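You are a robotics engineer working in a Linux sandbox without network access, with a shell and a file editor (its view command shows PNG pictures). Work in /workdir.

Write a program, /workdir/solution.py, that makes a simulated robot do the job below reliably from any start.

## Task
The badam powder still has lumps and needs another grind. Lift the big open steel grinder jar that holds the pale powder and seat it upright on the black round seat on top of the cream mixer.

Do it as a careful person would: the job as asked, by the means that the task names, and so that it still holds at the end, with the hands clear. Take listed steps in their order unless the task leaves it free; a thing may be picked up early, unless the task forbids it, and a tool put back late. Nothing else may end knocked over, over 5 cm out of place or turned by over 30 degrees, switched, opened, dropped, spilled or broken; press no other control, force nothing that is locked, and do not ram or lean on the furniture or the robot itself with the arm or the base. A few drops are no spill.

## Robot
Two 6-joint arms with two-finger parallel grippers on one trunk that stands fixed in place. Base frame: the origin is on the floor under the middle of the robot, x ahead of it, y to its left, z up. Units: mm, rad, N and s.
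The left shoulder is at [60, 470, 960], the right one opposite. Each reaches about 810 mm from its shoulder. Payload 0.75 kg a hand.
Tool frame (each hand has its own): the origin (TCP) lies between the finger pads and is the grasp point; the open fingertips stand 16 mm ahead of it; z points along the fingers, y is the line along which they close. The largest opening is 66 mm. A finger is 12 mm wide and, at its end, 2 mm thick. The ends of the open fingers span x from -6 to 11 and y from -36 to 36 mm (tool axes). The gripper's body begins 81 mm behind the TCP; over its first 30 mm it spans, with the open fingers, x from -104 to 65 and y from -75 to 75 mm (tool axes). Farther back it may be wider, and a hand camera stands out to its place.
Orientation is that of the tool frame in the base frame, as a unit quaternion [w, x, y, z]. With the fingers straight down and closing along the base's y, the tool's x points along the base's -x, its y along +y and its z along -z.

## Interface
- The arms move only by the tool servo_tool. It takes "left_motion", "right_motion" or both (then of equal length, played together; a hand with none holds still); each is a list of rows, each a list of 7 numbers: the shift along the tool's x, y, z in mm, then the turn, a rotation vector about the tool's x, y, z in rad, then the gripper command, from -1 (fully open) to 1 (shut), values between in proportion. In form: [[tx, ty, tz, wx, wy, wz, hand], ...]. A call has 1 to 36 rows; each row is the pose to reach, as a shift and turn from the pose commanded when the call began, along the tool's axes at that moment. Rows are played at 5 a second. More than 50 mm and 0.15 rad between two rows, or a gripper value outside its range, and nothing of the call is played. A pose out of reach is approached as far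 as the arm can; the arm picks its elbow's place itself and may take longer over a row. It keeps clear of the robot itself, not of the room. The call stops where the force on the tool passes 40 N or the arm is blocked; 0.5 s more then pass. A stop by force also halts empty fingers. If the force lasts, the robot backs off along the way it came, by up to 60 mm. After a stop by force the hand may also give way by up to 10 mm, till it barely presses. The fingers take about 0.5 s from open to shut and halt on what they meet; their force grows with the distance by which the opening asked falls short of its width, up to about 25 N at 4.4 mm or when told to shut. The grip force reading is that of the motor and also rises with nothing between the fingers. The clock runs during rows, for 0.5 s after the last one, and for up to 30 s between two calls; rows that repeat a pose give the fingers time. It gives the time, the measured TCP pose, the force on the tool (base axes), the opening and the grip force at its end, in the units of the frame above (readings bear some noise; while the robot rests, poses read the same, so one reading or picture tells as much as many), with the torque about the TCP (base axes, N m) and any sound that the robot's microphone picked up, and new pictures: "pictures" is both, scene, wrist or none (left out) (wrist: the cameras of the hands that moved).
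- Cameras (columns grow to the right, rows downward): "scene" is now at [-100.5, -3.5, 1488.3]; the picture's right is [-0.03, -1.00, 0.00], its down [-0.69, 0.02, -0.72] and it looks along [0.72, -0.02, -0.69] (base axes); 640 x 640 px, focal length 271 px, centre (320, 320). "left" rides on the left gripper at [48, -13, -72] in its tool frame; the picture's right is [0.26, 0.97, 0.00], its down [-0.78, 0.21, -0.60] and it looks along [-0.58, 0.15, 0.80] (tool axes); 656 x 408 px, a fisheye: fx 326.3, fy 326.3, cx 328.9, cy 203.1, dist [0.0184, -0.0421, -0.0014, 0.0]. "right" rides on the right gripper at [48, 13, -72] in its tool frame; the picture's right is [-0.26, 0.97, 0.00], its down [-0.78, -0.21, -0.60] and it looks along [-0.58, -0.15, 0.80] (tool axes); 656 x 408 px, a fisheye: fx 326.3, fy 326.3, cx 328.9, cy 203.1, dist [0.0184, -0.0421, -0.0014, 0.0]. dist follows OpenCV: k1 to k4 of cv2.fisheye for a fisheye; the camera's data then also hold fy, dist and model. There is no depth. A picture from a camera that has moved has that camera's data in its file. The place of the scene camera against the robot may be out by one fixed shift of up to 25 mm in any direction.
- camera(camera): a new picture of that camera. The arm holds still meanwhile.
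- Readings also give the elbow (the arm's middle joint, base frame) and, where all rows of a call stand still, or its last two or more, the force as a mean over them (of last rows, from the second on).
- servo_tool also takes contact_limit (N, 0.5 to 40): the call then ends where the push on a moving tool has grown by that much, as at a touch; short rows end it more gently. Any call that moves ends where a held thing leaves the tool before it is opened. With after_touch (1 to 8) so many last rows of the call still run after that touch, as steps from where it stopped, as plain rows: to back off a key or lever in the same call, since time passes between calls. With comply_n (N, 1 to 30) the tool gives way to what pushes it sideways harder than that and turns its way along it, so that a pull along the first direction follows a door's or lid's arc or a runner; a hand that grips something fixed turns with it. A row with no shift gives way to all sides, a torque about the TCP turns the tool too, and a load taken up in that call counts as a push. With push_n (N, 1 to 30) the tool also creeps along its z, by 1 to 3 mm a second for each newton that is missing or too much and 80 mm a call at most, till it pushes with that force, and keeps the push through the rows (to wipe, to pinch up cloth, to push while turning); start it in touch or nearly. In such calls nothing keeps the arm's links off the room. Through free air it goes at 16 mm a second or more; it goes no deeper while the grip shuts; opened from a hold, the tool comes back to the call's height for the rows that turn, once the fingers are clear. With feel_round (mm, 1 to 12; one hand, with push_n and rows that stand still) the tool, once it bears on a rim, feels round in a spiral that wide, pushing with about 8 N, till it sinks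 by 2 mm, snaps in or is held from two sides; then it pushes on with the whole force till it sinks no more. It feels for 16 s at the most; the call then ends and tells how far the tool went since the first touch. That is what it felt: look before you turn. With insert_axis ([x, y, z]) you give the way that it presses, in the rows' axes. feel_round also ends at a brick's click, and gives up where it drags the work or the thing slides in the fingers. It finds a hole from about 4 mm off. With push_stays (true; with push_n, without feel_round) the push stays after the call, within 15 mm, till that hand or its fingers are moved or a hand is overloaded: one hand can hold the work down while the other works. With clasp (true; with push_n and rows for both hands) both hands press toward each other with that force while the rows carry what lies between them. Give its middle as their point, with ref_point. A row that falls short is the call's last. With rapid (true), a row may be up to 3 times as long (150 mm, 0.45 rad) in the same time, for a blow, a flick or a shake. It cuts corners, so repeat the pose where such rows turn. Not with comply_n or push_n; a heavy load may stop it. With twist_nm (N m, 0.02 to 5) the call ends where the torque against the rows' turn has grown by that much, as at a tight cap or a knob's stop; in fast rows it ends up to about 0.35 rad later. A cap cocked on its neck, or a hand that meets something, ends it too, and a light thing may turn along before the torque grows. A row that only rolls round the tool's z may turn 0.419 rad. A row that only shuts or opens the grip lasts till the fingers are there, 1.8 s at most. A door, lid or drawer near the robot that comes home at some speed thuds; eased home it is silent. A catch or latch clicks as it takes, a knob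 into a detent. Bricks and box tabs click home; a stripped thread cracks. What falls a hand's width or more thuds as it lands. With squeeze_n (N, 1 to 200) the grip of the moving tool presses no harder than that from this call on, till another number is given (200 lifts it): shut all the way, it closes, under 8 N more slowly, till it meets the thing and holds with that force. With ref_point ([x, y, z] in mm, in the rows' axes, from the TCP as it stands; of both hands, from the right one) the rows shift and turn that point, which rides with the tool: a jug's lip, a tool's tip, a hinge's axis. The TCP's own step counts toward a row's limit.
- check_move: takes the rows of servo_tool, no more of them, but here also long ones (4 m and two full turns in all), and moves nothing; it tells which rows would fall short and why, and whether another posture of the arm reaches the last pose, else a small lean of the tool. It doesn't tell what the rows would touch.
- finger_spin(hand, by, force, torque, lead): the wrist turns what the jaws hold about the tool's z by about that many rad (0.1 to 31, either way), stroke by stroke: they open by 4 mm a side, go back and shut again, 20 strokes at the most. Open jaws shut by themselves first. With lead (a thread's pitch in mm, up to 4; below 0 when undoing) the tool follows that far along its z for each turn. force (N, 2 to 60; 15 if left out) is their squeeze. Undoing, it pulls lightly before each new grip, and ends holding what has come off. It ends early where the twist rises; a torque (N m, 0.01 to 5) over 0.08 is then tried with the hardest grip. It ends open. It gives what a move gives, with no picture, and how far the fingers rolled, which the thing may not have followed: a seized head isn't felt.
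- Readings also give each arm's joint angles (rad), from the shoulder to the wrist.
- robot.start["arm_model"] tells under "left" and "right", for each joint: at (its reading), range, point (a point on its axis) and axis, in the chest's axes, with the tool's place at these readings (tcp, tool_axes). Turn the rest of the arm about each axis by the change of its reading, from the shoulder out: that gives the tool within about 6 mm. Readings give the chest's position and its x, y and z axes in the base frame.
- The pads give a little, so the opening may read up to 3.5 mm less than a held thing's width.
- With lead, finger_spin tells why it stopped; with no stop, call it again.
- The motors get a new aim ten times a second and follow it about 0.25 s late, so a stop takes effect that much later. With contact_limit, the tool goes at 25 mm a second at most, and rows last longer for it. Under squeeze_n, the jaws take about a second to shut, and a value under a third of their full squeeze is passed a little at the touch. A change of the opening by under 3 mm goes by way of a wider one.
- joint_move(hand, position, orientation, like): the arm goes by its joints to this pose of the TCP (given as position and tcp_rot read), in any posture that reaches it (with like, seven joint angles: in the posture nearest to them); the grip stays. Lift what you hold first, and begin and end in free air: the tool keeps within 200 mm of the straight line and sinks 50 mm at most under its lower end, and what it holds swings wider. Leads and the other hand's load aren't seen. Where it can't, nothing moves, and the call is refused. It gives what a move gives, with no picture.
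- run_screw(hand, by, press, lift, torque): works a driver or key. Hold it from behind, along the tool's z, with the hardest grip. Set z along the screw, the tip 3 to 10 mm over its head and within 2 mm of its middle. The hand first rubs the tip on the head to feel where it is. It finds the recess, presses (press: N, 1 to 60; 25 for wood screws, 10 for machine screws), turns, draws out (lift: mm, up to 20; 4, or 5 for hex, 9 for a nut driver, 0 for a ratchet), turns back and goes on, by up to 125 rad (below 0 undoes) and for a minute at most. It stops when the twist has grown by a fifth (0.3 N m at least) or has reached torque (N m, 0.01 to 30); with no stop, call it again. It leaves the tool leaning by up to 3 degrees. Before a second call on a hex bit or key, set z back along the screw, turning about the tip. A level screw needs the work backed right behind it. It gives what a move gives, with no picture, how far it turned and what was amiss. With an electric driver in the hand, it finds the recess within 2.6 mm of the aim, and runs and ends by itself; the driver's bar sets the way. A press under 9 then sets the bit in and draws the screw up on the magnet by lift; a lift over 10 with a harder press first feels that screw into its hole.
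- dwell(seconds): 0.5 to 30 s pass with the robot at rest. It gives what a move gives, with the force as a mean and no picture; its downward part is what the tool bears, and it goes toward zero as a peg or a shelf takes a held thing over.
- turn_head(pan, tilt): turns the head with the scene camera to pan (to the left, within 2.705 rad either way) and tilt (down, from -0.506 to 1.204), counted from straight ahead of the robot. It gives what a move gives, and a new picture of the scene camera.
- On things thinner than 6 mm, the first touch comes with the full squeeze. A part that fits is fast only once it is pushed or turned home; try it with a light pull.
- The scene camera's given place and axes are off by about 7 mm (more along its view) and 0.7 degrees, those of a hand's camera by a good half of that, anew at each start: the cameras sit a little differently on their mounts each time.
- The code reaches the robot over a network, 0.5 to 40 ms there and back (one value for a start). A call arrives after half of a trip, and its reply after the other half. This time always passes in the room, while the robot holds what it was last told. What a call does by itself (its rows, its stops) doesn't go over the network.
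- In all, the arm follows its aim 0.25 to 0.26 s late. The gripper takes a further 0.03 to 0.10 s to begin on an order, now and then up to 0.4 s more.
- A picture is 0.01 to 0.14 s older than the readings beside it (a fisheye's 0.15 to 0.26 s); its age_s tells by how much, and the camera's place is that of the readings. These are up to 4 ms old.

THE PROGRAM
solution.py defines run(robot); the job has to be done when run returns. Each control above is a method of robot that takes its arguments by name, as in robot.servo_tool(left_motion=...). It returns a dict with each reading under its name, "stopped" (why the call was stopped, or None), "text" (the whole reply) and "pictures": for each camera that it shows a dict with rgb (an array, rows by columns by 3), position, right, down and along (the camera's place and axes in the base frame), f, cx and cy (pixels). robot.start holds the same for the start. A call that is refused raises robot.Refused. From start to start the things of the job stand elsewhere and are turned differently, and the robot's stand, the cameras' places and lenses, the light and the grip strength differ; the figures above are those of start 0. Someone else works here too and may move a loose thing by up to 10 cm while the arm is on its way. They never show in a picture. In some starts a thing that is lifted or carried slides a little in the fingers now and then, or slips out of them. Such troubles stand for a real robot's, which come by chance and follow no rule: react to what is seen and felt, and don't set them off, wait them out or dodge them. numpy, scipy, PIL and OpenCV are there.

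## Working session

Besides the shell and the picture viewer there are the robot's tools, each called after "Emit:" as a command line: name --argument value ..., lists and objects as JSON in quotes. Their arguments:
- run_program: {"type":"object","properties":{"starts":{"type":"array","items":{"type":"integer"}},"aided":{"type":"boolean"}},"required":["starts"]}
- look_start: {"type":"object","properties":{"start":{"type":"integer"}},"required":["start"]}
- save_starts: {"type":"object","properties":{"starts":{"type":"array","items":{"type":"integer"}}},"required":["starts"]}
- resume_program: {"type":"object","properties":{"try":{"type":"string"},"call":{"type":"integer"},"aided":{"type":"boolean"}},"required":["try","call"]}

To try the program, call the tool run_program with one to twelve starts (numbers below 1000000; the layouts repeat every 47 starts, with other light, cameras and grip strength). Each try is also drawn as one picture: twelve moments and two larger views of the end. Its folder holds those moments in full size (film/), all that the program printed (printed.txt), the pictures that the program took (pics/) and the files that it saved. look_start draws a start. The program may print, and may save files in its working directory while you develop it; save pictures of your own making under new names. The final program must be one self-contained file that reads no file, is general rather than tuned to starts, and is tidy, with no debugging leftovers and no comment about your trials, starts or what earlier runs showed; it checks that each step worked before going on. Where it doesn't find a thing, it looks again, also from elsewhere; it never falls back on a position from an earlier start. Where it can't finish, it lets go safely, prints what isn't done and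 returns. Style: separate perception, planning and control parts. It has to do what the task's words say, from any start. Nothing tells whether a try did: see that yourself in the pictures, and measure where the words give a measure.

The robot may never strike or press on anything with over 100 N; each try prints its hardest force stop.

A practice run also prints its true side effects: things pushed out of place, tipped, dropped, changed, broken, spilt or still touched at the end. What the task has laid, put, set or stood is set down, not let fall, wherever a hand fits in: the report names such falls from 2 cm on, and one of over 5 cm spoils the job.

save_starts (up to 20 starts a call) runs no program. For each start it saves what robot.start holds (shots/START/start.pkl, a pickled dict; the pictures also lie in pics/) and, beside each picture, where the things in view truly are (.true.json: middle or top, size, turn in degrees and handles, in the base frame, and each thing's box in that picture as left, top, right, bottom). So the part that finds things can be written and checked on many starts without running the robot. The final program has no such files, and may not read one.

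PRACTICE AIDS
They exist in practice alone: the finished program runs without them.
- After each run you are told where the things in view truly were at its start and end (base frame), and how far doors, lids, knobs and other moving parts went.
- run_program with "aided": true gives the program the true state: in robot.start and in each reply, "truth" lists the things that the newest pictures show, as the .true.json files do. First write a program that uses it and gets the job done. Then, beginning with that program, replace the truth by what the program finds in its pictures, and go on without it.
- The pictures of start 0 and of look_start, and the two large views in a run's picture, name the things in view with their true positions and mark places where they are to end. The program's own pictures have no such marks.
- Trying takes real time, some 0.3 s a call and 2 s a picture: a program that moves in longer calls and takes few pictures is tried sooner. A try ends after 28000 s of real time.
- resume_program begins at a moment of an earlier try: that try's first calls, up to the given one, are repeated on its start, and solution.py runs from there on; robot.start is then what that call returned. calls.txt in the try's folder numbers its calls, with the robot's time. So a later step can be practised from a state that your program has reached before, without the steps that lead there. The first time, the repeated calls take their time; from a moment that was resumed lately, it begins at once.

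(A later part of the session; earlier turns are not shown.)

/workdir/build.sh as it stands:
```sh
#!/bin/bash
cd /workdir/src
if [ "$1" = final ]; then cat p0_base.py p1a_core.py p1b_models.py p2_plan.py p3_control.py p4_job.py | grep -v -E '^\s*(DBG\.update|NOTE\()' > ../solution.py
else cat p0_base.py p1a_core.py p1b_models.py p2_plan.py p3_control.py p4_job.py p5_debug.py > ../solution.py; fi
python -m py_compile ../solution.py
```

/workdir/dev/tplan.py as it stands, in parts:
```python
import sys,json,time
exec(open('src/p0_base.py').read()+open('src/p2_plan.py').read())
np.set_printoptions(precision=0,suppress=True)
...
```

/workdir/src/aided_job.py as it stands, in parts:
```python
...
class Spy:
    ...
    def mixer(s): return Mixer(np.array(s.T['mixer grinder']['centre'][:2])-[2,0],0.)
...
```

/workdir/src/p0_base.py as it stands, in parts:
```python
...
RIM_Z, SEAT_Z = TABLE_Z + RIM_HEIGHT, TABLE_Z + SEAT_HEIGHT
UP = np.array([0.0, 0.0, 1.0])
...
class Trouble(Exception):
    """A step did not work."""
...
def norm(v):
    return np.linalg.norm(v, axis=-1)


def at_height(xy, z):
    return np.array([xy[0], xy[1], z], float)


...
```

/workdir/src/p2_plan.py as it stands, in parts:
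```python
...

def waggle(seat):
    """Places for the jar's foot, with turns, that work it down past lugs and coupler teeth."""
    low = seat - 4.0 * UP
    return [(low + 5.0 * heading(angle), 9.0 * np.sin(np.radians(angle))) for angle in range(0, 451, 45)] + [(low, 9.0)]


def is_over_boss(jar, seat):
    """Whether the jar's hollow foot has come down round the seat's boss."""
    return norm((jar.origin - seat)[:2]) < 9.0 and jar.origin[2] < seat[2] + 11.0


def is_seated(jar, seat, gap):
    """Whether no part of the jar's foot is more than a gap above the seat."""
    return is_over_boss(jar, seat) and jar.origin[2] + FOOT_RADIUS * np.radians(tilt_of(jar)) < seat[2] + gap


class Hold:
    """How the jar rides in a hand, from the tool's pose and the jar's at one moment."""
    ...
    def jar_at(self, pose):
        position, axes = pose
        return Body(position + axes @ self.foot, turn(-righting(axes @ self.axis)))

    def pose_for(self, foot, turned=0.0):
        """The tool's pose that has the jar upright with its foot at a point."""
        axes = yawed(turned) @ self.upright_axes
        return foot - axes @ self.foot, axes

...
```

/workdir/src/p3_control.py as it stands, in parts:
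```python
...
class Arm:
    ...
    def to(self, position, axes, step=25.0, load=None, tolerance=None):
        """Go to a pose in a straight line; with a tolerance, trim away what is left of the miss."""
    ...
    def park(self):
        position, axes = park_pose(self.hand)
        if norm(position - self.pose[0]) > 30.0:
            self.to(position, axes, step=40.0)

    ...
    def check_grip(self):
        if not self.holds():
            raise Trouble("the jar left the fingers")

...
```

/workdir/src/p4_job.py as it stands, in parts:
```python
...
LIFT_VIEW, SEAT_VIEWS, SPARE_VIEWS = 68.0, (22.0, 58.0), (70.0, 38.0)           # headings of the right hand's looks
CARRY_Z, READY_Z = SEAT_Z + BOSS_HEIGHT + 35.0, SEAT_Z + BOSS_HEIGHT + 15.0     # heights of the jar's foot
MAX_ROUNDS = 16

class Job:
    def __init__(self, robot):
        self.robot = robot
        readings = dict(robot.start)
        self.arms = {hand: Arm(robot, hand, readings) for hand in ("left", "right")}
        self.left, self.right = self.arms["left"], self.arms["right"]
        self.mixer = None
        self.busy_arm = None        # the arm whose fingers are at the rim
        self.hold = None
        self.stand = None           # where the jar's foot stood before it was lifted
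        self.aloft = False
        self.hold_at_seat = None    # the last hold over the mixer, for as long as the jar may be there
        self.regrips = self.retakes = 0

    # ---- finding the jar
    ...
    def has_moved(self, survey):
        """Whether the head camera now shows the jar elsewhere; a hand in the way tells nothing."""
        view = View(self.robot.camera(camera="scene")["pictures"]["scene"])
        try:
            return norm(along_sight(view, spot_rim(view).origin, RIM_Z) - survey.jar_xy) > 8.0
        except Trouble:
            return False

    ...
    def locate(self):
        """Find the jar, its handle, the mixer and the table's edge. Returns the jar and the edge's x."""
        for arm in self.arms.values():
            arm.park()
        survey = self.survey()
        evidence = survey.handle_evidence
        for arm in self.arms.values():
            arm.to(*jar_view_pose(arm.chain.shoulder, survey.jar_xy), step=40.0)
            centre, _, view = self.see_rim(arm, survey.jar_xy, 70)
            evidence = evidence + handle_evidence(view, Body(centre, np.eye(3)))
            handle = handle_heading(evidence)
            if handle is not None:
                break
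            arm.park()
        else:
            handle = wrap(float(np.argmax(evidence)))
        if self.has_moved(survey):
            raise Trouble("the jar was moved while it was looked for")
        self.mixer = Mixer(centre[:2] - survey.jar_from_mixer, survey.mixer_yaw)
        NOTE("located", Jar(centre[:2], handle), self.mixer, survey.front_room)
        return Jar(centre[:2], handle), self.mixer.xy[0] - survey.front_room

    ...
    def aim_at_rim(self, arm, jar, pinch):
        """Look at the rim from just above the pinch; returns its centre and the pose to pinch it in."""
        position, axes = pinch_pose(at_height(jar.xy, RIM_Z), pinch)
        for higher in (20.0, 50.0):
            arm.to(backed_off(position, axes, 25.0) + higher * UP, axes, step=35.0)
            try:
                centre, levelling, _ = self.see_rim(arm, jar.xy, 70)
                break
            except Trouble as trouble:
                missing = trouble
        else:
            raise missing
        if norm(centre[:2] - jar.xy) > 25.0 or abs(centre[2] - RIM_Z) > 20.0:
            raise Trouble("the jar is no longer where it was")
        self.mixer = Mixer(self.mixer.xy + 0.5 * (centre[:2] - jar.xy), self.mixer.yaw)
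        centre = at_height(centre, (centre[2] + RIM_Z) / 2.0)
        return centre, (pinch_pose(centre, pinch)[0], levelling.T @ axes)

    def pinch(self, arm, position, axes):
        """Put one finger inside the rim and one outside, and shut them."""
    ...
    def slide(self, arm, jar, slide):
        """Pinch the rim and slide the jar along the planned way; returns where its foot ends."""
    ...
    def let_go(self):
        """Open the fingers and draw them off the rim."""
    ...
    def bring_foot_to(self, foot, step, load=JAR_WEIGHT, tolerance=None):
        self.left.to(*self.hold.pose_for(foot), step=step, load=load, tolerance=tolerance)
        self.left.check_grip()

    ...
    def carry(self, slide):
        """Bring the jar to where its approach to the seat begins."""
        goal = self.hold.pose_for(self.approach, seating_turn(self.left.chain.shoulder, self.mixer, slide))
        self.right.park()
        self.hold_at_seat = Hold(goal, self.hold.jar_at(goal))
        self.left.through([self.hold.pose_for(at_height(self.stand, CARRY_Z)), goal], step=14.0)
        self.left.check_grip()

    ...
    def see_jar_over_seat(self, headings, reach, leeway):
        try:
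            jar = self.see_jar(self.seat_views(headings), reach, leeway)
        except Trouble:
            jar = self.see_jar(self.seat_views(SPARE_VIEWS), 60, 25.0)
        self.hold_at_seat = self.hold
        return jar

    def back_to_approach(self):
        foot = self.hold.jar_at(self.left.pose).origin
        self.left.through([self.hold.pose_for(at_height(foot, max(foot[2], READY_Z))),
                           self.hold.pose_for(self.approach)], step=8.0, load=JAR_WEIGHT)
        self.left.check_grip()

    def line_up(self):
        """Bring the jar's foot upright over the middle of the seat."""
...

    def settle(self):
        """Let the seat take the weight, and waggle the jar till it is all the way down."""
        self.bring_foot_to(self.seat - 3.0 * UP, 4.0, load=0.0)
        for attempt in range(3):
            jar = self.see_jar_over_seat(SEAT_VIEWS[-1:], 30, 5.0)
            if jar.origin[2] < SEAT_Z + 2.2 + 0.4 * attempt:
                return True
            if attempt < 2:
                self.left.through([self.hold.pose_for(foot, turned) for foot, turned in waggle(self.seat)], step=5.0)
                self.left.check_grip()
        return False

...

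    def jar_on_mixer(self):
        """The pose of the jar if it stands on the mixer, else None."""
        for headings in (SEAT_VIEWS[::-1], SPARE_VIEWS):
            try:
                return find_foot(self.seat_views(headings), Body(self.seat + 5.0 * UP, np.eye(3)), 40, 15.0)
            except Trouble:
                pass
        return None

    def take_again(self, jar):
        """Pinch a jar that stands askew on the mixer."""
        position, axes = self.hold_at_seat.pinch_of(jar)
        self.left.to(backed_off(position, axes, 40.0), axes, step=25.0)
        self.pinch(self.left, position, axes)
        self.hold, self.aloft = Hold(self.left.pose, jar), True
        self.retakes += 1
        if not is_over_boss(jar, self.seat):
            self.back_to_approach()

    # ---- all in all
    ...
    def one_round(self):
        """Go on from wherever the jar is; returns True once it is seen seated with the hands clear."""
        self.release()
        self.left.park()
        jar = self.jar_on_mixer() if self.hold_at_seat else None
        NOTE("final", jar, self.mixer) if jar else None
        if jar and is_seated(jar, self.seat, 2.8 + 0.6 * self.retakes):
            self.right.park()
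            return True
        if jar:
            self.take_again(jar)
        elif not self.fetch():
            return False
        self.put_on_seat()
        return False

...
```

Emit:
run_program --starts '[7,0,11,15,16]' --aided true

```text
start 7: the program ran to its end; ended at 139 s after 56 calls; force stops 0; side effects: none; picture: runs/029_start7/film.png
truly, at the start (base frame, mm): big grinder jar middle [435.0, 33.0, 833.0], turned -150.0 degrees; mixer jar seat top [530.0, 270.0, 910.0], turned 90.0 degrees; mixer seat pin middle [462.0, 270.0, 910.0], slid to -0.0 (shut 0.0, open 3.0); mixer motor coupler middle [530.0, 270.0, 932.0], turned to -0.0 degrees (shut 0.0, open 360.0); mixer grinder middle [532.0, 270.0, 847.0], turned 90.0 degrees; flour sieve middle [365.0, -235.0, 784.0], turned 90.0 degrees; mixer grinder cord middle [451.0, 518.0, 784.0]
truly, at the end (base frame, mm): big grinder jar middle [527.0, 248.0, 983.0], turned -105.0 degrees; big grinder jar lid pin middle [509.0, 187.0, 1053.0], slid to -0.0 (shut 0.0, open 3.0); steel milk jug middle [366.0, -391.0, 828.0], turned -120.0 degrees; spice pot lid middle [355.0, -560.0, 844.0], turned 90.0 degrees; flour sieve middle [365.0, -235.0, 784.0], turned 90.0 degrees; mixer grinder middle [537.0, 274.0, 847.0], turned 86.0 degrees; spice pot middle [355.0, -560.0, 804.0], turned 90.0 degrees; storage jar lid middle [360.0, -670.0, 879.0], turned 95.0 degrees; mixer grinder cord middle [453.0, 525.0, 784.0]; mixer grinder plug middle [500.0, 658.0, 930.0], turned 0.0 degrees; cardamom bowl middle [475.0, -565.0, 774.0], turned 90.0 degrees; storage jar middle [360.0, -670.0, 821.0], turned 95.0 degrees
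truly, parts that move: mixer seat pin slides from 0 (shut) to 3 (open) mm: -0 at the start, -0 to -0 on the way, -0 at the end; mixer motor coupler turns from 0 (shut) to 360 (open) degrees: -0 at the start, -0 to -0 on the way, -0 at the end; dial turns from 0 (shut) to 355 (open) degrees: 0 at the start, 0 to 0 on the way, 0 at the end; big grinder jar lid pin slides from 0 (shut) to 3 (open) mm: -0 at the start, -0 to -0 on the way, -0 at the end; socket switch turns from -9 (shut) to 9 (open) degrees: 9 at the start, 9 to 9 on the way, 9 at the end
The jar is seated on the mixer.

start 0: the program ran to its end; ended at 79 s after 37 calls; force stops 0; side effects: none; picture: runs/029_start0/film.png
truly, at the start (base frame, mm): big grinder jar middle [484.0, -57.0, 833.0], turned -60.0 degrees; mixer jar seat top [580.0, 220.0, 910.0], turned 90.0 degrees; mixer motor coupler middle [580.0, 220.0, 932.0], turned to -0.0 degrees (shut 0.0, open 360.0); mixer grinder middle [582.0, 220.0, 847.0], turned 90.0 degrees; flour sieve middle [415.0, -285.0, 784.0], turned 90.0 degrees
truly, at the end (base frame, mm): big grinder jar middle [599.0, 204.0, 983.0], turned -39.0 degrees; mixer seat pin middle [512.0, 220.0, 907.0], slid to 3.0 (shut 0.0, open 3.0); steel milk jug middle [416.0, -441.0, 828.0], turned -120.0 degrees; flour sieve middle [415.0, -285.0, 784.0], turned 90.0 degrees; mixer motor coupler middle [580.0, 220.0, 932.0], turned to 9.4 degrees (shut 0.0, open 360.0); spice pot lid middle [405.0, -610.0, 844.0], turned 90.0 degrees; mixer grinder plug middle [550.0, 608.0, 930.0], turned 0.0 degrees; mixer grinder cord middle [501.0, 468.0, 784.0]; big grinder jar lid pin middle [647.0, 162.0, 1053.0], slid to -0.0 (shut 0.0, open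 3.0); mixer grinder middle [582.0, 220.0, 847.0], turned 90.0 degrees; spice pot middle [405.0, -610.0, 804.0], turned 90.0 degrees; storage jar lid middle [410.0, -720.0, 879.0], turned 95.0 degrees
truly, parts that move: mixer motor coupler turns from 0 (shut) to 360 (open) degrees: -0 at the start, -0 to 9.4 on the way, 9.4 at the end; mixer seat pin slides from 0 (shut) to 3 (open) mm: -0 at the start, -0 to 3 on the way, 3 at the end; big grinder jar lid pin slides from 0 (shut) to 3 (open) mm: -0 at the start, -0 to -0 on the way, -0 at the end; socket switch turns from -9 (shut) to 9 (open) degrees: 9 at the start, 9 to 9 on the way, 9 at the end; dial turns from 0 (shut) to 355 (open) degrees: 0 at the start, 0 to 0 on the way, 0 at the end
The jar is seated on the mixer.

start 11: the program ran to its end; ended at 82 s after 38 calls; force stops 0; side effects: none; picture: runs/029_start11/film.png
truly, at the start (base frame, mm): big grinder jar middle [443.0, -16.0, 833.0], turned -75.0 degrees; mixer jar seat top [530.0, 220.0, 910.0], turned 90.0 degrees; mixer seat pin middle [462.0, 220.0, 910.0], slid to -0.0 (shut 0.0, open 3.0); mixer motor coupler middle [530.0, 220.0, 932.0], turned to -0.0 degrees (shut 0.0, open 360.0); mixer grinder middle [532.0, 220.0, 847.0], turned 90.0 degrees; flour sieve middle [365.0, -285.0, 784.0], turned 90.0 degrees
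truly, at the end (base frame, mm): big grinder jar middle [544.0, 199.0, 983.0], turned -54.0 degrees; steel milk jug middle [366.0, -441.0, 828.0], turned -120.0 degrees; mixer motor coupler middle [530.0, 220.0, 932.0], turned to 0.0 degrees (shut 0.0, open 360.0); flour sieve middle [365.0, -285.0, 784.0], turned 90.0 degrees; big grinder jar lid pin middle [579.0, 147.0, 1053.0], slid to -0.0 (shut 0.0, open 3.0); spice pot lid middle [355.0, -610.0, 844.0], turned 90.0 degrees; mixer grinder plug middle [500.0, 608.0, 930.0], turned 0.0 degrees; mixer grinder cord middle [451.0, 468.0, 784.0]; mixer grinder middle [532.0, 220.0, 847.0], turned 90.0 degrees; spice pot middle [355.0, -610.0, 804.0], turned 90.0 degrees; storage jar lid middle [360.0, -720.0, 879.0], turned 95.0 degrees
truly, parts that move: mixer seat pin slides from 0 (shut) to 3 (open) mm: -0 at the start, -0 to -0 on the way, -0 at the end; mixer motor coupler turns from 0 (shut) to 360 (open) degrees: -0 at the start, -0 to -0 on the way, 0 at the end; socket switch turns from -9 (shut) to 9 (open) degrees: 9 at the start, 9 to 9 on the way, 9 at the end; big grinder jar lid pin slides from 0 (shut) to 3 (open) mm: -0 at the start, -0 to -0 on the way, -0 at the end; dial turns from 0 (shut) to 355 (open) degrees: 0 at the start, 0 to 0 on the way, 0 at the end
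The jar is seated on the mixer.

start 15: the program ran to its end; ended at 249 s after 130 calls; force stops 0; side effects: none; picture: runs/029_start15/film.png
truly, at the start (base frame, mm): big grinder jar middle [582.0, -147.0, 833.0], turned -123.0 degrees; mixer jar seat top [530.0, 220.0, 910.0], turned 90.0 degrees; storage jar lid middle [360.0, -720.0, 879.0], turned 95.0 degrees; mixer seat pin middle [462.0, 220.0, 910.0], slid to -0.0 (shut 0.0, open 3.0); storage jar lid middle [365.0, -850.0, 879.0], turned 105.0 degrees; spice pot lid middle [355.0, -610.0, 844.0], turned 90.0 degrees; storage jar middle [360.0, -720.0, 821.0], turned 95.0 degrees; mixer motor coupler middle [530.0, 220.0, 932.0], turned to -0.0 degrees (shut 0.0, open 360.0); spice pot middle [355.0, -610.0, 804.0], turned 90.0 degrees; storage jar middle [365.0, -850.0, 821.0], turned 105.0 degrees; mixer grinder middle [532.0, 220.0, 847.0], turned 90.0 degrees; cardamom bowl middle [475.0, -615.0, 774.0], turned 90.0 degrees; pistachio bowl middle [510.0, -720.0, 777.0], turned 90.0 degrees; steel milk jug middle [366.0, -441.0, 828.0], turned -120.0 degrees; husk bowl middle [515.0, -825.0, 774.0], turned 90.0 degrees; almond bowl middle [585.0, -620.0, 783.0], turned 90.0 degrees
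truly, at the end (base frame, mm): big grinder jar middle [582.0, -147.0, 833.0], turned -123.0 degrees; mixer jar seat top [530.0, 220.0, 910.0], turned 90.0 degrees; mixer seat pin middle [462.0, 220.0, 910.0], slid to -0.0 (shut 0.0, open 3.0); steel milk jug middle [366.0, -441.0, 828.0], turned -120.0 degrees; mixer motor coupler middle [530.0, 220.0, 932.0], turned to -0.0 degrees (shut 0.0, open 360.0); flour sieve middle [365.0, -285.0, 784.0], turned 90.0 degrees; spice pot lid middle [355.0, -610.0, 844.0], turned 90.0 degrees; mixer grinder plug middle [500.0, 608.0, 930.0], turned 0.0 degrees; mixer grinder middle [532.0, 220.0, 847.0], turned 90.0 degrees; mixer grinder cord middle [451.0, 468.0, 784.0]; spice pot middle [355.0, -610.0, 804.0], turned 90.0 degrees; storage jar lid middle [360.0, -720.0, 879.0], turned 95.0 degrees
truly, parts that move: mixer seat pin slides from 0 (shut) to 3 (open) mm: -0 at the start, -0 to -0 on the way, -0 at the end; mixer motor coupler turns from 0 (shut) to 360 (open) degrees: -0 at the start, -0 to -0 on the way, -0 at the end; socket switch turns from -9 (shut) to 9 (open) degrees: 9 at the start, 9 to 9 on the way, 9 at the end; big grinder jar lid pin slides from 0 (shut) to 3 (open) mm: -0 at the start, -0 to -0 on the way, -0 at the end; mixer speed dial turns from 0 (shut) to 120 (open) degrees: 0 at the start, 0 to 0 on the way, 0 at the end
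Starting over: the jar is no longer where it was.
Starting over: the jar is no longer where it was.
Starting over: the jar is no longer where it was.
Starting over: the jar is no longer where it was.
Starting over: the jar is no longer where it was.
Starting over: the jar is no longer where it was.
Starting over: the jar is no longer where it was.
Starting over: the jar is no longer where it was.
Starting over: the jar is no longer where it was.
Starting over: the jar is no longer where it was.
Starting over: the jar is no longer where it was.
Starting over: the jar is no longer where it was.
Starting over: the jar is no longer where it was.
Starting over: the jar is no longer where it was.
Starting over: the jar is no longer where it was.
Starting over: the jar is no longer where it was.
Not done: the jar is not seated on the mixer, since the jar is no longer where it was.

start 16: the program ran to its end; ended at 117 s after 54 calls; force stops 0; side effects: none; picture: runs/029_start16/film.png
truly, at the start (base frame, mm): big grinder jar middle [611.0, -30.0, 833.0], turned 73.0 degrees; mixer jar seat top [580.0, 270.0, 910.0], turned 90.0 degrees; storage jar lid middle [410.0, -670.0, 879.0], turned 95.0 degrees; storage jar lid middle [415.0, -800.0, 879.0], turned 105.0 degrees; spice pot lid middle [405.0, -560.0, 844.0], turned 90.0 degrees; storage jar middle [410.0, -670.0, 821.0], turned 95.0 degrees; mixer seat pin middle [512.0, 270.0, 910.0], slid to -0.0 (shut 0.0, open 3.0); storage jar middle [415.0, -800.0, 821.0], turned 105.0 degrees; spice pot middle [405.0, -560.0, 804.0], turned 90.0 degrees; mixer motor coupler middle [580.0, 270.0, 932.0], turned to -0.0 degrees (shut 0.0, open 360.0); cardamom bowl middle [525.0, -565.0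, 774.0], turned 90.0 degrees; pistachio bowl middle [560.0, -670.0, 777.0], turned 90.0 degrees; steel milk jug middle [416.0, -391.0, 828.0], turned -120.0 degrees; husk bowl middle [565.0, -775.0, 774.0], turned 90.0 degrees; mixer grinder middle [582.0, 270.0, 847.0], turned 90.0 degrees; almond bowl middle [635.0, -570.0, 783.0], turned 90.0 degrees
truly, at the end (base frame, mm): big grinder jar middle [579.0, 299.0, 983.0], turned 92.0 degrees; big grinder jar lid pin middle [579.0, 363.0, 1053.0], slid to -0.0 (shut 0.0, open 3.0); steel milk jug middle [416.0, -391.0, 828.0], turned -120.0 degrees; spice pot lid middle [405.0, -560.0, 844.0], turned 90.0 degrees; flour sieve middle [415.0, -235.0, 784.0], turned 90.0 degrees; spice pot middle [405.0, -560.0, 804.0], turned 90.0 degrees; mixer grinder middle [582.0, 270.0, 847.0], turned 90.0 degrees; storage jar lid middle [410.0, -670.0, 879.0], turned 95.0 degrees; mixer grinder cord middle [501.0, 518.0, 784.0]; mixer grinder plug middle [550.0, 658.0, 930.0], turned 0.0 degrees
truly, parts that move: mixer seat pin slides from 0 (shut) to 3 (open) mm: -0 at the start, -0 to -0 on the way, -0 at the end; mixer motor coupler turns from 0 (shut) to 360 (open) degrees: -0 at the start, -0 to -0 on the way, 0 at the end; mixer speed dial turns from 0 (shut) to 120 (open) degrees: 0 at the start, 0 to 0 on the way, 0 at the end; big grinder jar lid pin slides from 0 (shut) to 3 (open) mm: -0 at the start, -0 to -0 on the way, -0 at the end; dial turns from 0 (shut) to 355 (open) degrees: 0 at the start, 0 to 0 on the way, 0 at the end; socket switch turns from -9 (shut) to 9 (open) degrees: 9 at the start, 9 to 9 on the way, 9 at the end
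The jar is seated on the mixer.
```

```bash
cd /workdir; tail -42 runs/029_start7/full.txt | sed -e "s/'//g" -e 's/  */ /g' | cut -c1-170; head -24 runs/029_start15/full.txt | sed -e "s/'//g" -e 's/  */ /g' | cut -c1-190
```

```text
 13 r t30 [ 244.5 -138.1 964.8] F [ 3. 5. -0.] w 65.9 | T [347.5 125. 760. ] yaw -148 tilt 0 
14 t30 standing Body([352.1 132.1 744.9] tilt [ 4.9 -2.2]) Body([348.3 119.2 760. ] tilt [0. 0.]) 19.4 {met: 0.7} | T [347.5 125. 760. ] yaw -148 tilt 0
 15 l t32 [344.8 183.5 909.7] F [ 5. -5. -6.] w 3.3 | T [350.9 122.2 789. ] yaw -150 tilt 5 
16 t32 jar Body([354.6 105.6 795.4] tilt [0.6 4.9]) Body([348.4 120.4 783.7] tilt [-0.5 -0.1]) 29.3 {met: 0.56} | T [350.9 122.2 789. ] yaw -150 tilt 5
 17 l t37 [ 347.9 195.5 1076.5] F [ -4. 2. -14.] w 3.3 | T [342.6 133. 958. ] yaw -153 tilt 3 
 18 l t38 [ 348.3 196.2 1085.5] F [ 2. -2. -9.] w 3.3 | T [344.6 133. 968. ] yaw -153 tilt 4 
19 t38 jar Body([339.7 128.2 968. ] tilt [0.2 0.2]) Body([348.9 119.3 970.2] tilt [0.1 0.1]) 26.9 {met: 0.75} | T [344.6 133. 968. ] yaw -153 tilt 4
 20 r t43 [ 289.2 -349.3 1107.4] F [-1. -0. -5.] w 65.9 | T [344.6 133. 968. ] yaw -153 tilt 4 
 21 l t47 [ 486.1 338.6 1088. ] F [ 3. -1. -8.] w 3.3 | T [517.6 286.7 966. ] yaw -121 tilt 3 
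 22 r t51 [265.4 167.5 967.1] F [-0. -5. -2.] w 65.9 | T [517.6 286.7 967. ] yaw -121 tilt 3 
 24 r t54 [375.9 33.2 962.5] F [5. 9. 0.] w 65.9 | T [517.6 286.7 967. ] yaw -121 tilt 3 
25 t54 jar Body([510.6 281.8 966.3] tilt [ 2.8 -0. ]) Body([513.9 276.3 970.8] tilt [-0.3 0.2]) 19.6 {met: 0.73} | T [517.6 286.7 967. ] yaw -121 tilt 3
 26 l t58 [ 497.6 321.1 1074.5] F [ -7. 3. -16.] w 3.3 | T [528.6 272.7 949. ] yaw -121 tilt 0 
27 t58 jar Body([522.2 273. 948.6] tilt [ 0.2 -0.5]) Body([522.6 271.5 950.1] tilt [0. 0.1]) 18.2 {met: 0.93} | T [528.6 272.7 949. ] yaw -121 tilt 0
 28 l t62 [ 493.9 321.2 1038.9] F [10. -6. 5.] w 3.3 | T [525.6 272.7 914. ] yaw -121 tilt 1 
29 t62 jar Body([521.4 273. 913.8] tilt [0.2 0.8]) Body([520.5 272.9 912.9] tilt [-0. 0.5]) 18.7 {met: 0.69} | T [525.6 272.7 914. ] yaw -121 tilt 1
 30 l t65 [ 495.4 320.6 1040. ] F [-9. 3. 3.] w 3.3 | T [526.6 271.7 914. ] yaw -121 tilt 1 
31 t65 jar Body([521.2 273.3 915.1] tilt [-2.7 1.8]) Body([520.3 272.9 913.7] tilt [-0.2 -0.1]) 21.5 {met: 0.73} | T [526.6 271.7 914. ] yaw -121 tilt 1
 32 l t74 [ 498.7 327.1 1036. ] F [-29. 8. 4.] w 4.4 | T [528.2 275.9 915. ] yaw -120 tilt 3 
 33 l t81 [ 498.1 328.3 1037.1] F [-0. 7. 1.] w 5.5 | T [529. 277.5 915. ] yaw -122 tilt 3 
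34 t81 jar Body([526.7 281.3 923.3] tilt [1.1 2.4]) Body([530. 281.1 914. ] tilt [-0.8 0.9]) 28.7 {met: 0.52} | T [529. 277.5 915. ] yaw -122 tilt 3
 35 l t90 [ 501.8 326.2 1038.1] F [-22. 14. 6.] w 3.7 | T [531.4 276.2 915. ] yaw -123 tilt 1 
 36 l t97 [ 498.5 326.2 1036.2] F [ 0. 10. 6.] w 7.8 | T [530.4 276.2 915. ] yaw -123 tilt 3 
37 t97 jar Body([528.6 283.5 921.3] tilt [-8.4 7.9]) Body([531.7 287.2 921.2] tilt [-1. 1.7]) 33.5 {met: 0.52} | T [530.4 276.2 915. ] yaw -123 tilt 3
 38 l t102 [ 500.4 335.4 1081.8] F [ 1. -0. -11.] w 2.6 | T [538.9 290.6 966. ] yaw -105 tilt 13 
 39 r t104 [263.5 165.9 961.5] F [ 0. -0. -2.] w 65.9 | T [537.9 290.6 967. ] yaw -105 tilt 13 
 41 r t108 [375.6 33.5 963.9] F [ 4. 7. -0.] w 65.9 | T [537.9 289.6 967. ] yaw -105 tilt 13 
42 t108 jar Body([516.6 270.8 961.2] tilt [ 9.4 -5.4]) Body([515.2 276.2 971.4] tilt [-0.3 0.2]) 16.3 {met: 0.48} | T [537.9 289.6 967. ] yaw -105 tilt 13
 43 l t113 [ 494.8 315.2 1080.3] F [ 5. -2. -6.] w 2.6 | T [535.9 278.6 954. ] yaw -105 tilt 3 
 44 l t114 [ 495.7 313.9 1076.7] F [ 5. -3. -7.] w 2.6 | T [536.9 277.6 950. ] yaw -105 tilt 3 
45 t114 jar Body([521.7 272.7 950. ] tilt [ 1.4 -3.2]) Body([523.7 270.8 948.3] tilt [ 0.1 -0.1]) 18.6 {met: 0.87} | T [536.9 277.6 950. ] yaw -105 tilt 3
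 46 l t119 [ 489.5 309.1 1035.9] F [ -1. 2. -10.] w 2.6 | T [533.4 274.7 910. ] yaw -104 tilt 0 
47 t119 jar Body([522.2 270.3 910.1] tilt [-0.1 -0.3]) Body([523.4 269.5 910.5] tilt [0.4 0.3]) 19.0 {met: 0.84} | T [533.4 274.7 910. ] yaw -104 tilt 0
 48 l t121 [ 490.4 309.1 1036.1] F [10. -5. 8.] w 3.0 | T [533.9 273.6 910. ] yaw -105 tilt 0 
49 t121 jar Body([522.5 269.3 910.2] tilt [-0.1 -0.2]) Body([524.6 269.1 911.3] tilt [0.3 0.4]) 18.5 {met: 0.83} | T [533.9 273.6 910. ] yaw -105 tilt 0
 50 l t124 [ 490. 309.3 1035.3] F [ 8. -4. 4.] w 65.9 | T [533.9 273.6 910. ] yaw -105 tilt 0 
 51 l t127 [ 469.7 293.8 1098. ] F [-0. 0. -1.] w 65.9 | T [533.9 273.6 910. ] yaw -105 tilt 0 
 52 l t131 [ 291.4 349.7 1111.7] F [ 1. -2. 3.] w 65.9 | T [533.9 273.6 910. ] yaw -105 tilt 0 
 54 r t134 [266.5 165. 965.3] F [ -2. -22. -6.] w 65.9 | T [533.9 273.6 910. ] yaw -105 tilt 0 
55 t134 final Body([521.1 267.2 908.4] tilt [ 1.5 -1.3]) ([524.1 270.9] 0.3) {met: 0.67} | T [533.9 273.6 910. ] yaw -105 tilt 0
 56 r t139 [ 288.6 -348.6 1108.1] F [-6. -1. -6.] w 65.9 | T [533.9 273.6 910. ] yaw -105 tilt 0 
56 t139 end {} | T [533.9 273.6 910. ] yaw -105 tilt 0
 1 l t2 [ 291.1 348.7 1108.3] F [ 7. -4. 8.] w 65.9 | T [ 596.4 -124.8 760. ] yaw -123 tilt 0 
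 2 r t6 [ 293.9 -347.9 1108.9] F [-4. -0. -8.] w 65.9 | T [ 596.4 -124.8 760. ] yaw -123 tilt 0 
 4 l t10 [ 378.8 110.1 1062.4] F [-2. 2. -5.] w 65.9 | T [ 596.4 -124.8 760. ] yaw -123 tilt 0 
5 t10 rim left@[ 378.5 109.8 1063.1] w65.9 [ 596.6 -107.2 908. ] rot[-1.2 -2.2 0. ] {mscore: 0.33, mmet: 0.94, score: 0.53, met: 0.97} | T [ 596.4 -124.8 760. ] yaw -123 tilt 0
6 t10 located ([ 596.6 -107.2] -120.0) ([525. 236.7] 0.7) 246.0 {hbest: 0.48, hrival: 0.0, score: 0.53, met: 0.91} | T [ 596.4 -124.8 760. ] yaw -123 tilt 0
6 t10 plan right (-215.9 -1 30.0) [409. 26.7] 0.0 False {} | T [ 596.4 -124.8 760. ] yaw -123 tilt 0
 7 l t13 [ 287.9 351.2 1108.8] F [-5. 1. -6.] w 65.9 | T [ 596.4 -124.8 760. ] yaw -123 tilt 0 
 8 r t17 [524.5 -94.4 963.6] F [-12. -10. -6.] w 65.9 | T [ 596.4 -124.8 760. ] yaw -123 tilt 0 
9 t17 rim right@[524.9 -94.8 963.7] w65.9 [ 594.4 -135. 913. ] rot[-5.5 -4.3 0. ] {met: 0.95} | T [ 596.4 -124.8 760. ] yaw -123 tilt 0
9 t17 TROUBLE the jar is no longer where it was {} | T [ 596.4 -124.8 760. ] yaw -123 tilt 0
 10 r t21 [ 290.3 -350.4 1107.9] F [5. 3. 2.] w 65.9 | T [ 596.4 -124.8 760. ] yaw -123 tilt 0 
 12 l t25 [ 380.5 111.7 1060.1] F [ 0. 0. -3.] w 65.9 | T [ 596.4 -124.8 760. ] yaw -123 tilt 0 
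13 t25 rim left@[ 380.3 111.5 1059.7] w65.9 [ 596.5 -107.1 908.2] rot[-1.2 -2.3 0. ] {mscore: 0.33, mmet: 0.94, score: 0.51, met: 0.99} | T [ 596.4 -124.8 760. ] yaw -123 tilt 0
14 t25 located ([ 596.5 -107.1] -119.0) ([524.6 236.6] 0.6) 246.0 {hbest: 0.5, hrival: 0.02, score: 0.54, met: 0.93} | T [ 596.4 -124.8 760. ] yaw -123 tilt 0
14 t25 plan right (-215.9 -1 30.0) [408.6 26.6] 0.0 False {} | T [ 596.4 -124.8 760. ] yaw -123 tilt 0
 15 l t28 [ 291.1 348.3 1109.1] F [1. 0. 0.] w 65.9 | T [ 596.4 -124.8 760. ] yaw -123 tilt 0 
 16 r t32 [522.2 -94.9 961.2] F [-7. -7. -5.] w 65.9 | T [ 596.4 -124.8 760. ] yaw -123 tilt 0 
17 t32 rim right@[523. -94.9 962.1] w65.9 [ 594.1 -135.4 913.1] rot[-5.6 -4.3 0. ] {met: 0.95} | T [ 596.4 -124.8 760. ] yaw -123 tilt 0
17 t32 TROUBLE the jar is no longer where it was {} | T [ 596.4 -124.8 760. ] yaw -123 tilt 0
 18 r t36 [ 292.5 -346.3 1112.3] F [4. 5. 6.] w 65.9 | T [ 596.4 -124.8 760. ] yaw -123 tilt 0 
 20 l t40 [ 380.8 112.1 1061.6] F [-2. 5. -5.] w 65.9 | T [ 596.4 -124.8 760. ] yaw -123 tilt 0 
21 t40 rim left@[ 380.6 112.3 1061. ] w65.9 [ 597.1 -107.1 908.8] rot[-1.1 -2.4 0. ] {mscore: 0.33, mmet: 0.94, score: 0.53, met: 0.97} | T [ 596.4 -124.8 760. ] yaw -123 tilt 0
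22 t40 located ([ 597.1 -107.1] -121.0) ([525.1 236.7] 0.6) 246.0 {hbest: 0.51, hrival: 0.0, score: 0.53, met: 0.91} | T [ 596.4 -124.8 760. ] yaw -123 tilt 0
22 t40 plan right (-226.0 -1 40.0) [429.1 26.7] 0.0 False {} | T [ 596.4 -124.8 760. ] yaw -123 tilt 0
```

```bash
cd /workdir; python - <<'E'
s=open('src/p4_job.py').read()
old=s[s.index("    def settle(self):"):s.index("    def jar_on_mixer(self):")]
s=s.replace(old,'''    def lower(self):
        """Lower the jar over the seat's boss and let the seat take its weight.
        Returns whether it went all the way down."""
        self.bring_foot_to(self.seat - 4.0 * UP, 4.0)
        if not is_over_boss(self.see_jar_over_seat(SEAT_VIEWS[-1:], 30, 5.0), self.seat):
            return False
        self.bring_foot_to(self.seat - 3.0 * UP, 4.0, load=0.0)
        return self.see_jar_over_seat(SEAT_VIEWS[-1:], 30, 5.0).origin[2] < SEAT_Z + self.allowed_gap

    def put_on_seat(self):
        for _ in range(5):
            self.line_up()
            if self.lower():
                return self.let_go()
            self.lift_and_turn()
        raise Trouble("the jar does not go down on the seat")

    def lift_and_turn(self):
        """Raise a jar that hangs on the seat's lugs, and turn it for the next try."""
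        self.back_to_approach()
        self.left.to(*self.hold.pose_for(self.approach, self.side * RETRY_TURNS[self.retries % len(RETRY_TURNS)]), step=14.0)
        self.left.check_grip()
        self.retries += 1

    @property
    def allowed_gap(self):
        return 2.4 + 0.3 * min(self.retries, 6)

''')
s=s.replace('''        self.retakes += 1
        if not is_over_boss(jar, self.seat):
            self.back_to_approach()
''','''        self.lift_and_turn()
''')
s=s.replace('''"""Pinch a jar that stands askew on the mixer."""''','''"""Pinch a jar that stands askew on the mixer and lift it off."""''')
s=s.replace("        self.regrips = self.retakes = 0\n","        self.side = None            # the side of the pinch that carries the jar\n        self.moves = self.regrips = self.retries = 0\n")
s=s.replace("is_seated(jar, self.seat, 2.8 + 0.6 * self.retakes):","is_seated(jar, self.seat, self.allowed_gap + 0.5):")
s=s.replace("MAX_ROUNDS = 16","RETRY_TURNS = (16.0, 16.0, -46.0, 14.0)\nMAX_ROUNDS = 16")
s=s.replace('''        self.hold_at_seat = Hold(goal, self.hold.jar_at(goal))
''','''        self.side, self.hold_at_seat = slide.pinch.side, Hold(goal, self.hold.jar_at(goal))
''')
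s=s.replace('''        if self.has_moved(survey):
            raise''','''        if self.moves < 3 and self.has_moved(survey):
            self.moves += 1
            raise''')
s=s.replace('''        if norm(centre[:2] - jar.xy) > 25.0 or abs(centre[2] - RIM_Z) > 20.0:
''','''        if norm(centre - at_height(jar.xy, RIM_Z)) > (22.0 if arm is self.left else 35.0) + 12.0 * self.moves:
            self.moves += 1
''')
s=s.replace('''        self.right.park()
        self.side''','''        self.right.park()
        self.side''')
open('src/p4_job.py','w').write(s)
s=open('src/p2_plan.py').read()
old=s[s.index("def waggle("):s.index("def is_over_boss")]
s=s.replace(old,'')
open('src/p2_plan.py','w').write(s)
E
sed -i 's/^OFF=.*/OFF=None/' src/p5_debug.py; ./build.sh; sed -n 1,110p src/p4_job.py
```

```text
# ======================================================================================================
# The job
# ======================================================================================================

HEAD_POSES = ((0.15, 0.8), (-0.15, 0.9), (0.4, 0.7))
LIFT_VIEW, SEAT_VIEWS, SPARE_VIEWS = 68.0, (22.0, 58.0), (70.0, 38.0)           # headings of the right hand's looks
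CARRY_Z, READY_Z = SEAT_Z + BOSS_HEIGHT + 35.0, SEAT_Z + BOSS_HEIGHT + 15.0     # heights of the jar's foot
RETRY_TURNS = (16.0, 16.0, -46.0, 14.0)
MAX_ROUNDS = 16


class Job:
    def __init__(self, robot):
        self.robot = robot
        readings = dict(robot.start)
        self.arms = {hand: Arm(robot, hand, readings) for hand in ("left", "right")}
        self.left, self.right = self.arms["left"], self.arms["right"]
        self.mixer = None
        self.busy_arm = None        # the arm whose fingers are at the rim
        self.hold = None
        self.stand = None           # where the jar's foot stood before it was lifted
        self.aloft = False
        self.hold_at_seat = None    # the last hold over the mixer, for as long as the jar may be there
        self.side = None            # the side of the pinch that carries the jar
        self.moves = self.regrips = self.retries = 0

    # ---- finding the jar

    def survey(self):
        for pan, tilt in HEAD_POSES:
            try:
                return survey_table(View(self.robot.turn_head(pan=pan, tilt=tilt)["pictures"]["scene"]))
            except Trouble as trouble:
                missing = trouble
        raise missing

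    def has_moved(self, survey):
        """Whether the head camera now shows the jar elsewhere; a hand in the way tells nothing."""
        view = View(self.robot.camera(camera="scene")["pictures"]["scene"])
        try:
            return norm(along_sight(view, spot_rim(view).origin, RIM_Z) - survey.jar_xy) > 8.0
        except Trouble:
            return False

    def see_rim(self, arm, xy, reach):
        """The rim as a hand sees it. It is known to be level, which shows how the hand truly leans.
        Returns the rim's centre, the turn from the hand's reading to its true lean, and the view."""
        view = arm.picture()
        rim = find_rim(view, xy, reach)
        levelling, position = turn(righting(rim.axes[:, 2])), arm.pose[0]
        centre = position + levelling @ (rim.origin - position)
        NOTE("rim", arm, centre, levelling)
        return centre, levelling, view.anchor(rim, Body(centre, levelling @ rim.axes))

    def locate(self):
        """Find the jar, its handle, the mixer and the table's edge. Returns the jar and the edge's x."""
        for arm in self.arms.values():
            arm.park()
        survey = self.survey()
        evidence = survey.handle_evidence
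        for arm in self.arms.values():
            arm.to(*jar_view_pose(arm.chain.shoulder, survey.jar_xy), step=40.0)
            centre, _, view = self.see_rim(arm, survey.jar_xy, 70)
            evidence = evidence + handle_evidence(view, Body(centre, np.eye(3)))
            handle = handle_heading(evidence)
            if handle is not None:
                break
            arm.park()
        else:
            handle = wrap(float(np.argmax(evidence)))
        if self.moves < 3 and self.has_moved(survey):
            self.moves += 1
            raise Trouble("the jar was moved while it was looked for")
        self.mixer = Mixer(centre[:2] - survey.jar_from_mixer, survey.mixer_yaw)
        NOTE("located", Jar(centre[:2], handle), self.mixer, survey.front_room)
        return Jar(centre[:2], handle), self.mixer.xy[0] - survey.front_room

    # ---- on the table

    def aim_at_rim(self, arm, jar, pinch):
        """Look at the rim from just above the pinch; returns its centre and the pose to pinch it in."""
        position, axes = pinch_pose(at_height(jar.xy, RIM_Z), pinch)
        for higher in (20.0, 50.0):
            arm.to(backed_off(position, axes, 25.0) + higher * UP, axes, step=35.0)
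            try:
                centre, levelling, _ = self.see_rim(arm, jar.xy, 70)
                break
            except Trouble as trouble:
                missing = trouble
        else:
            raise missing
        if norm(centre - at_height(jar.xy, RIM_Z)) > (22.0 if arm is self.left else 35.0) + 12.0 * self.moves:
            self.moves += 1
            raise Trouble("the jar is no longer where it was")
        self.mixer = Mixer(self.mixer.xy + 0.5 * (centre[:2] - jar.xy), self.mixer.yaw)
        centre = at_height(centre, (centre[2] + RIM_Z) / 2.0)
        return centre, (pinch_pose(centre, pinch)[0], levelling.T @ axes)

    def pinch(self, arm, position, axes):
        """Put one finger inside the rim and one outside, and shut them."""
        arm.to(backed_off(position, axes, 25.0), axes, step=15.0, tolerance=3.0)
        self.busy_arm = arm
        arm.to(position, axes, step=10.0)
        NOTE("straddle", arm, position)
        if (position - arm.pose[0]) @ axes[:, 2] > 8.0:
            raise Trouble("the fingers did not get down over the rim")
        arm.fingers(1.0)
        if not arm.holds():
```

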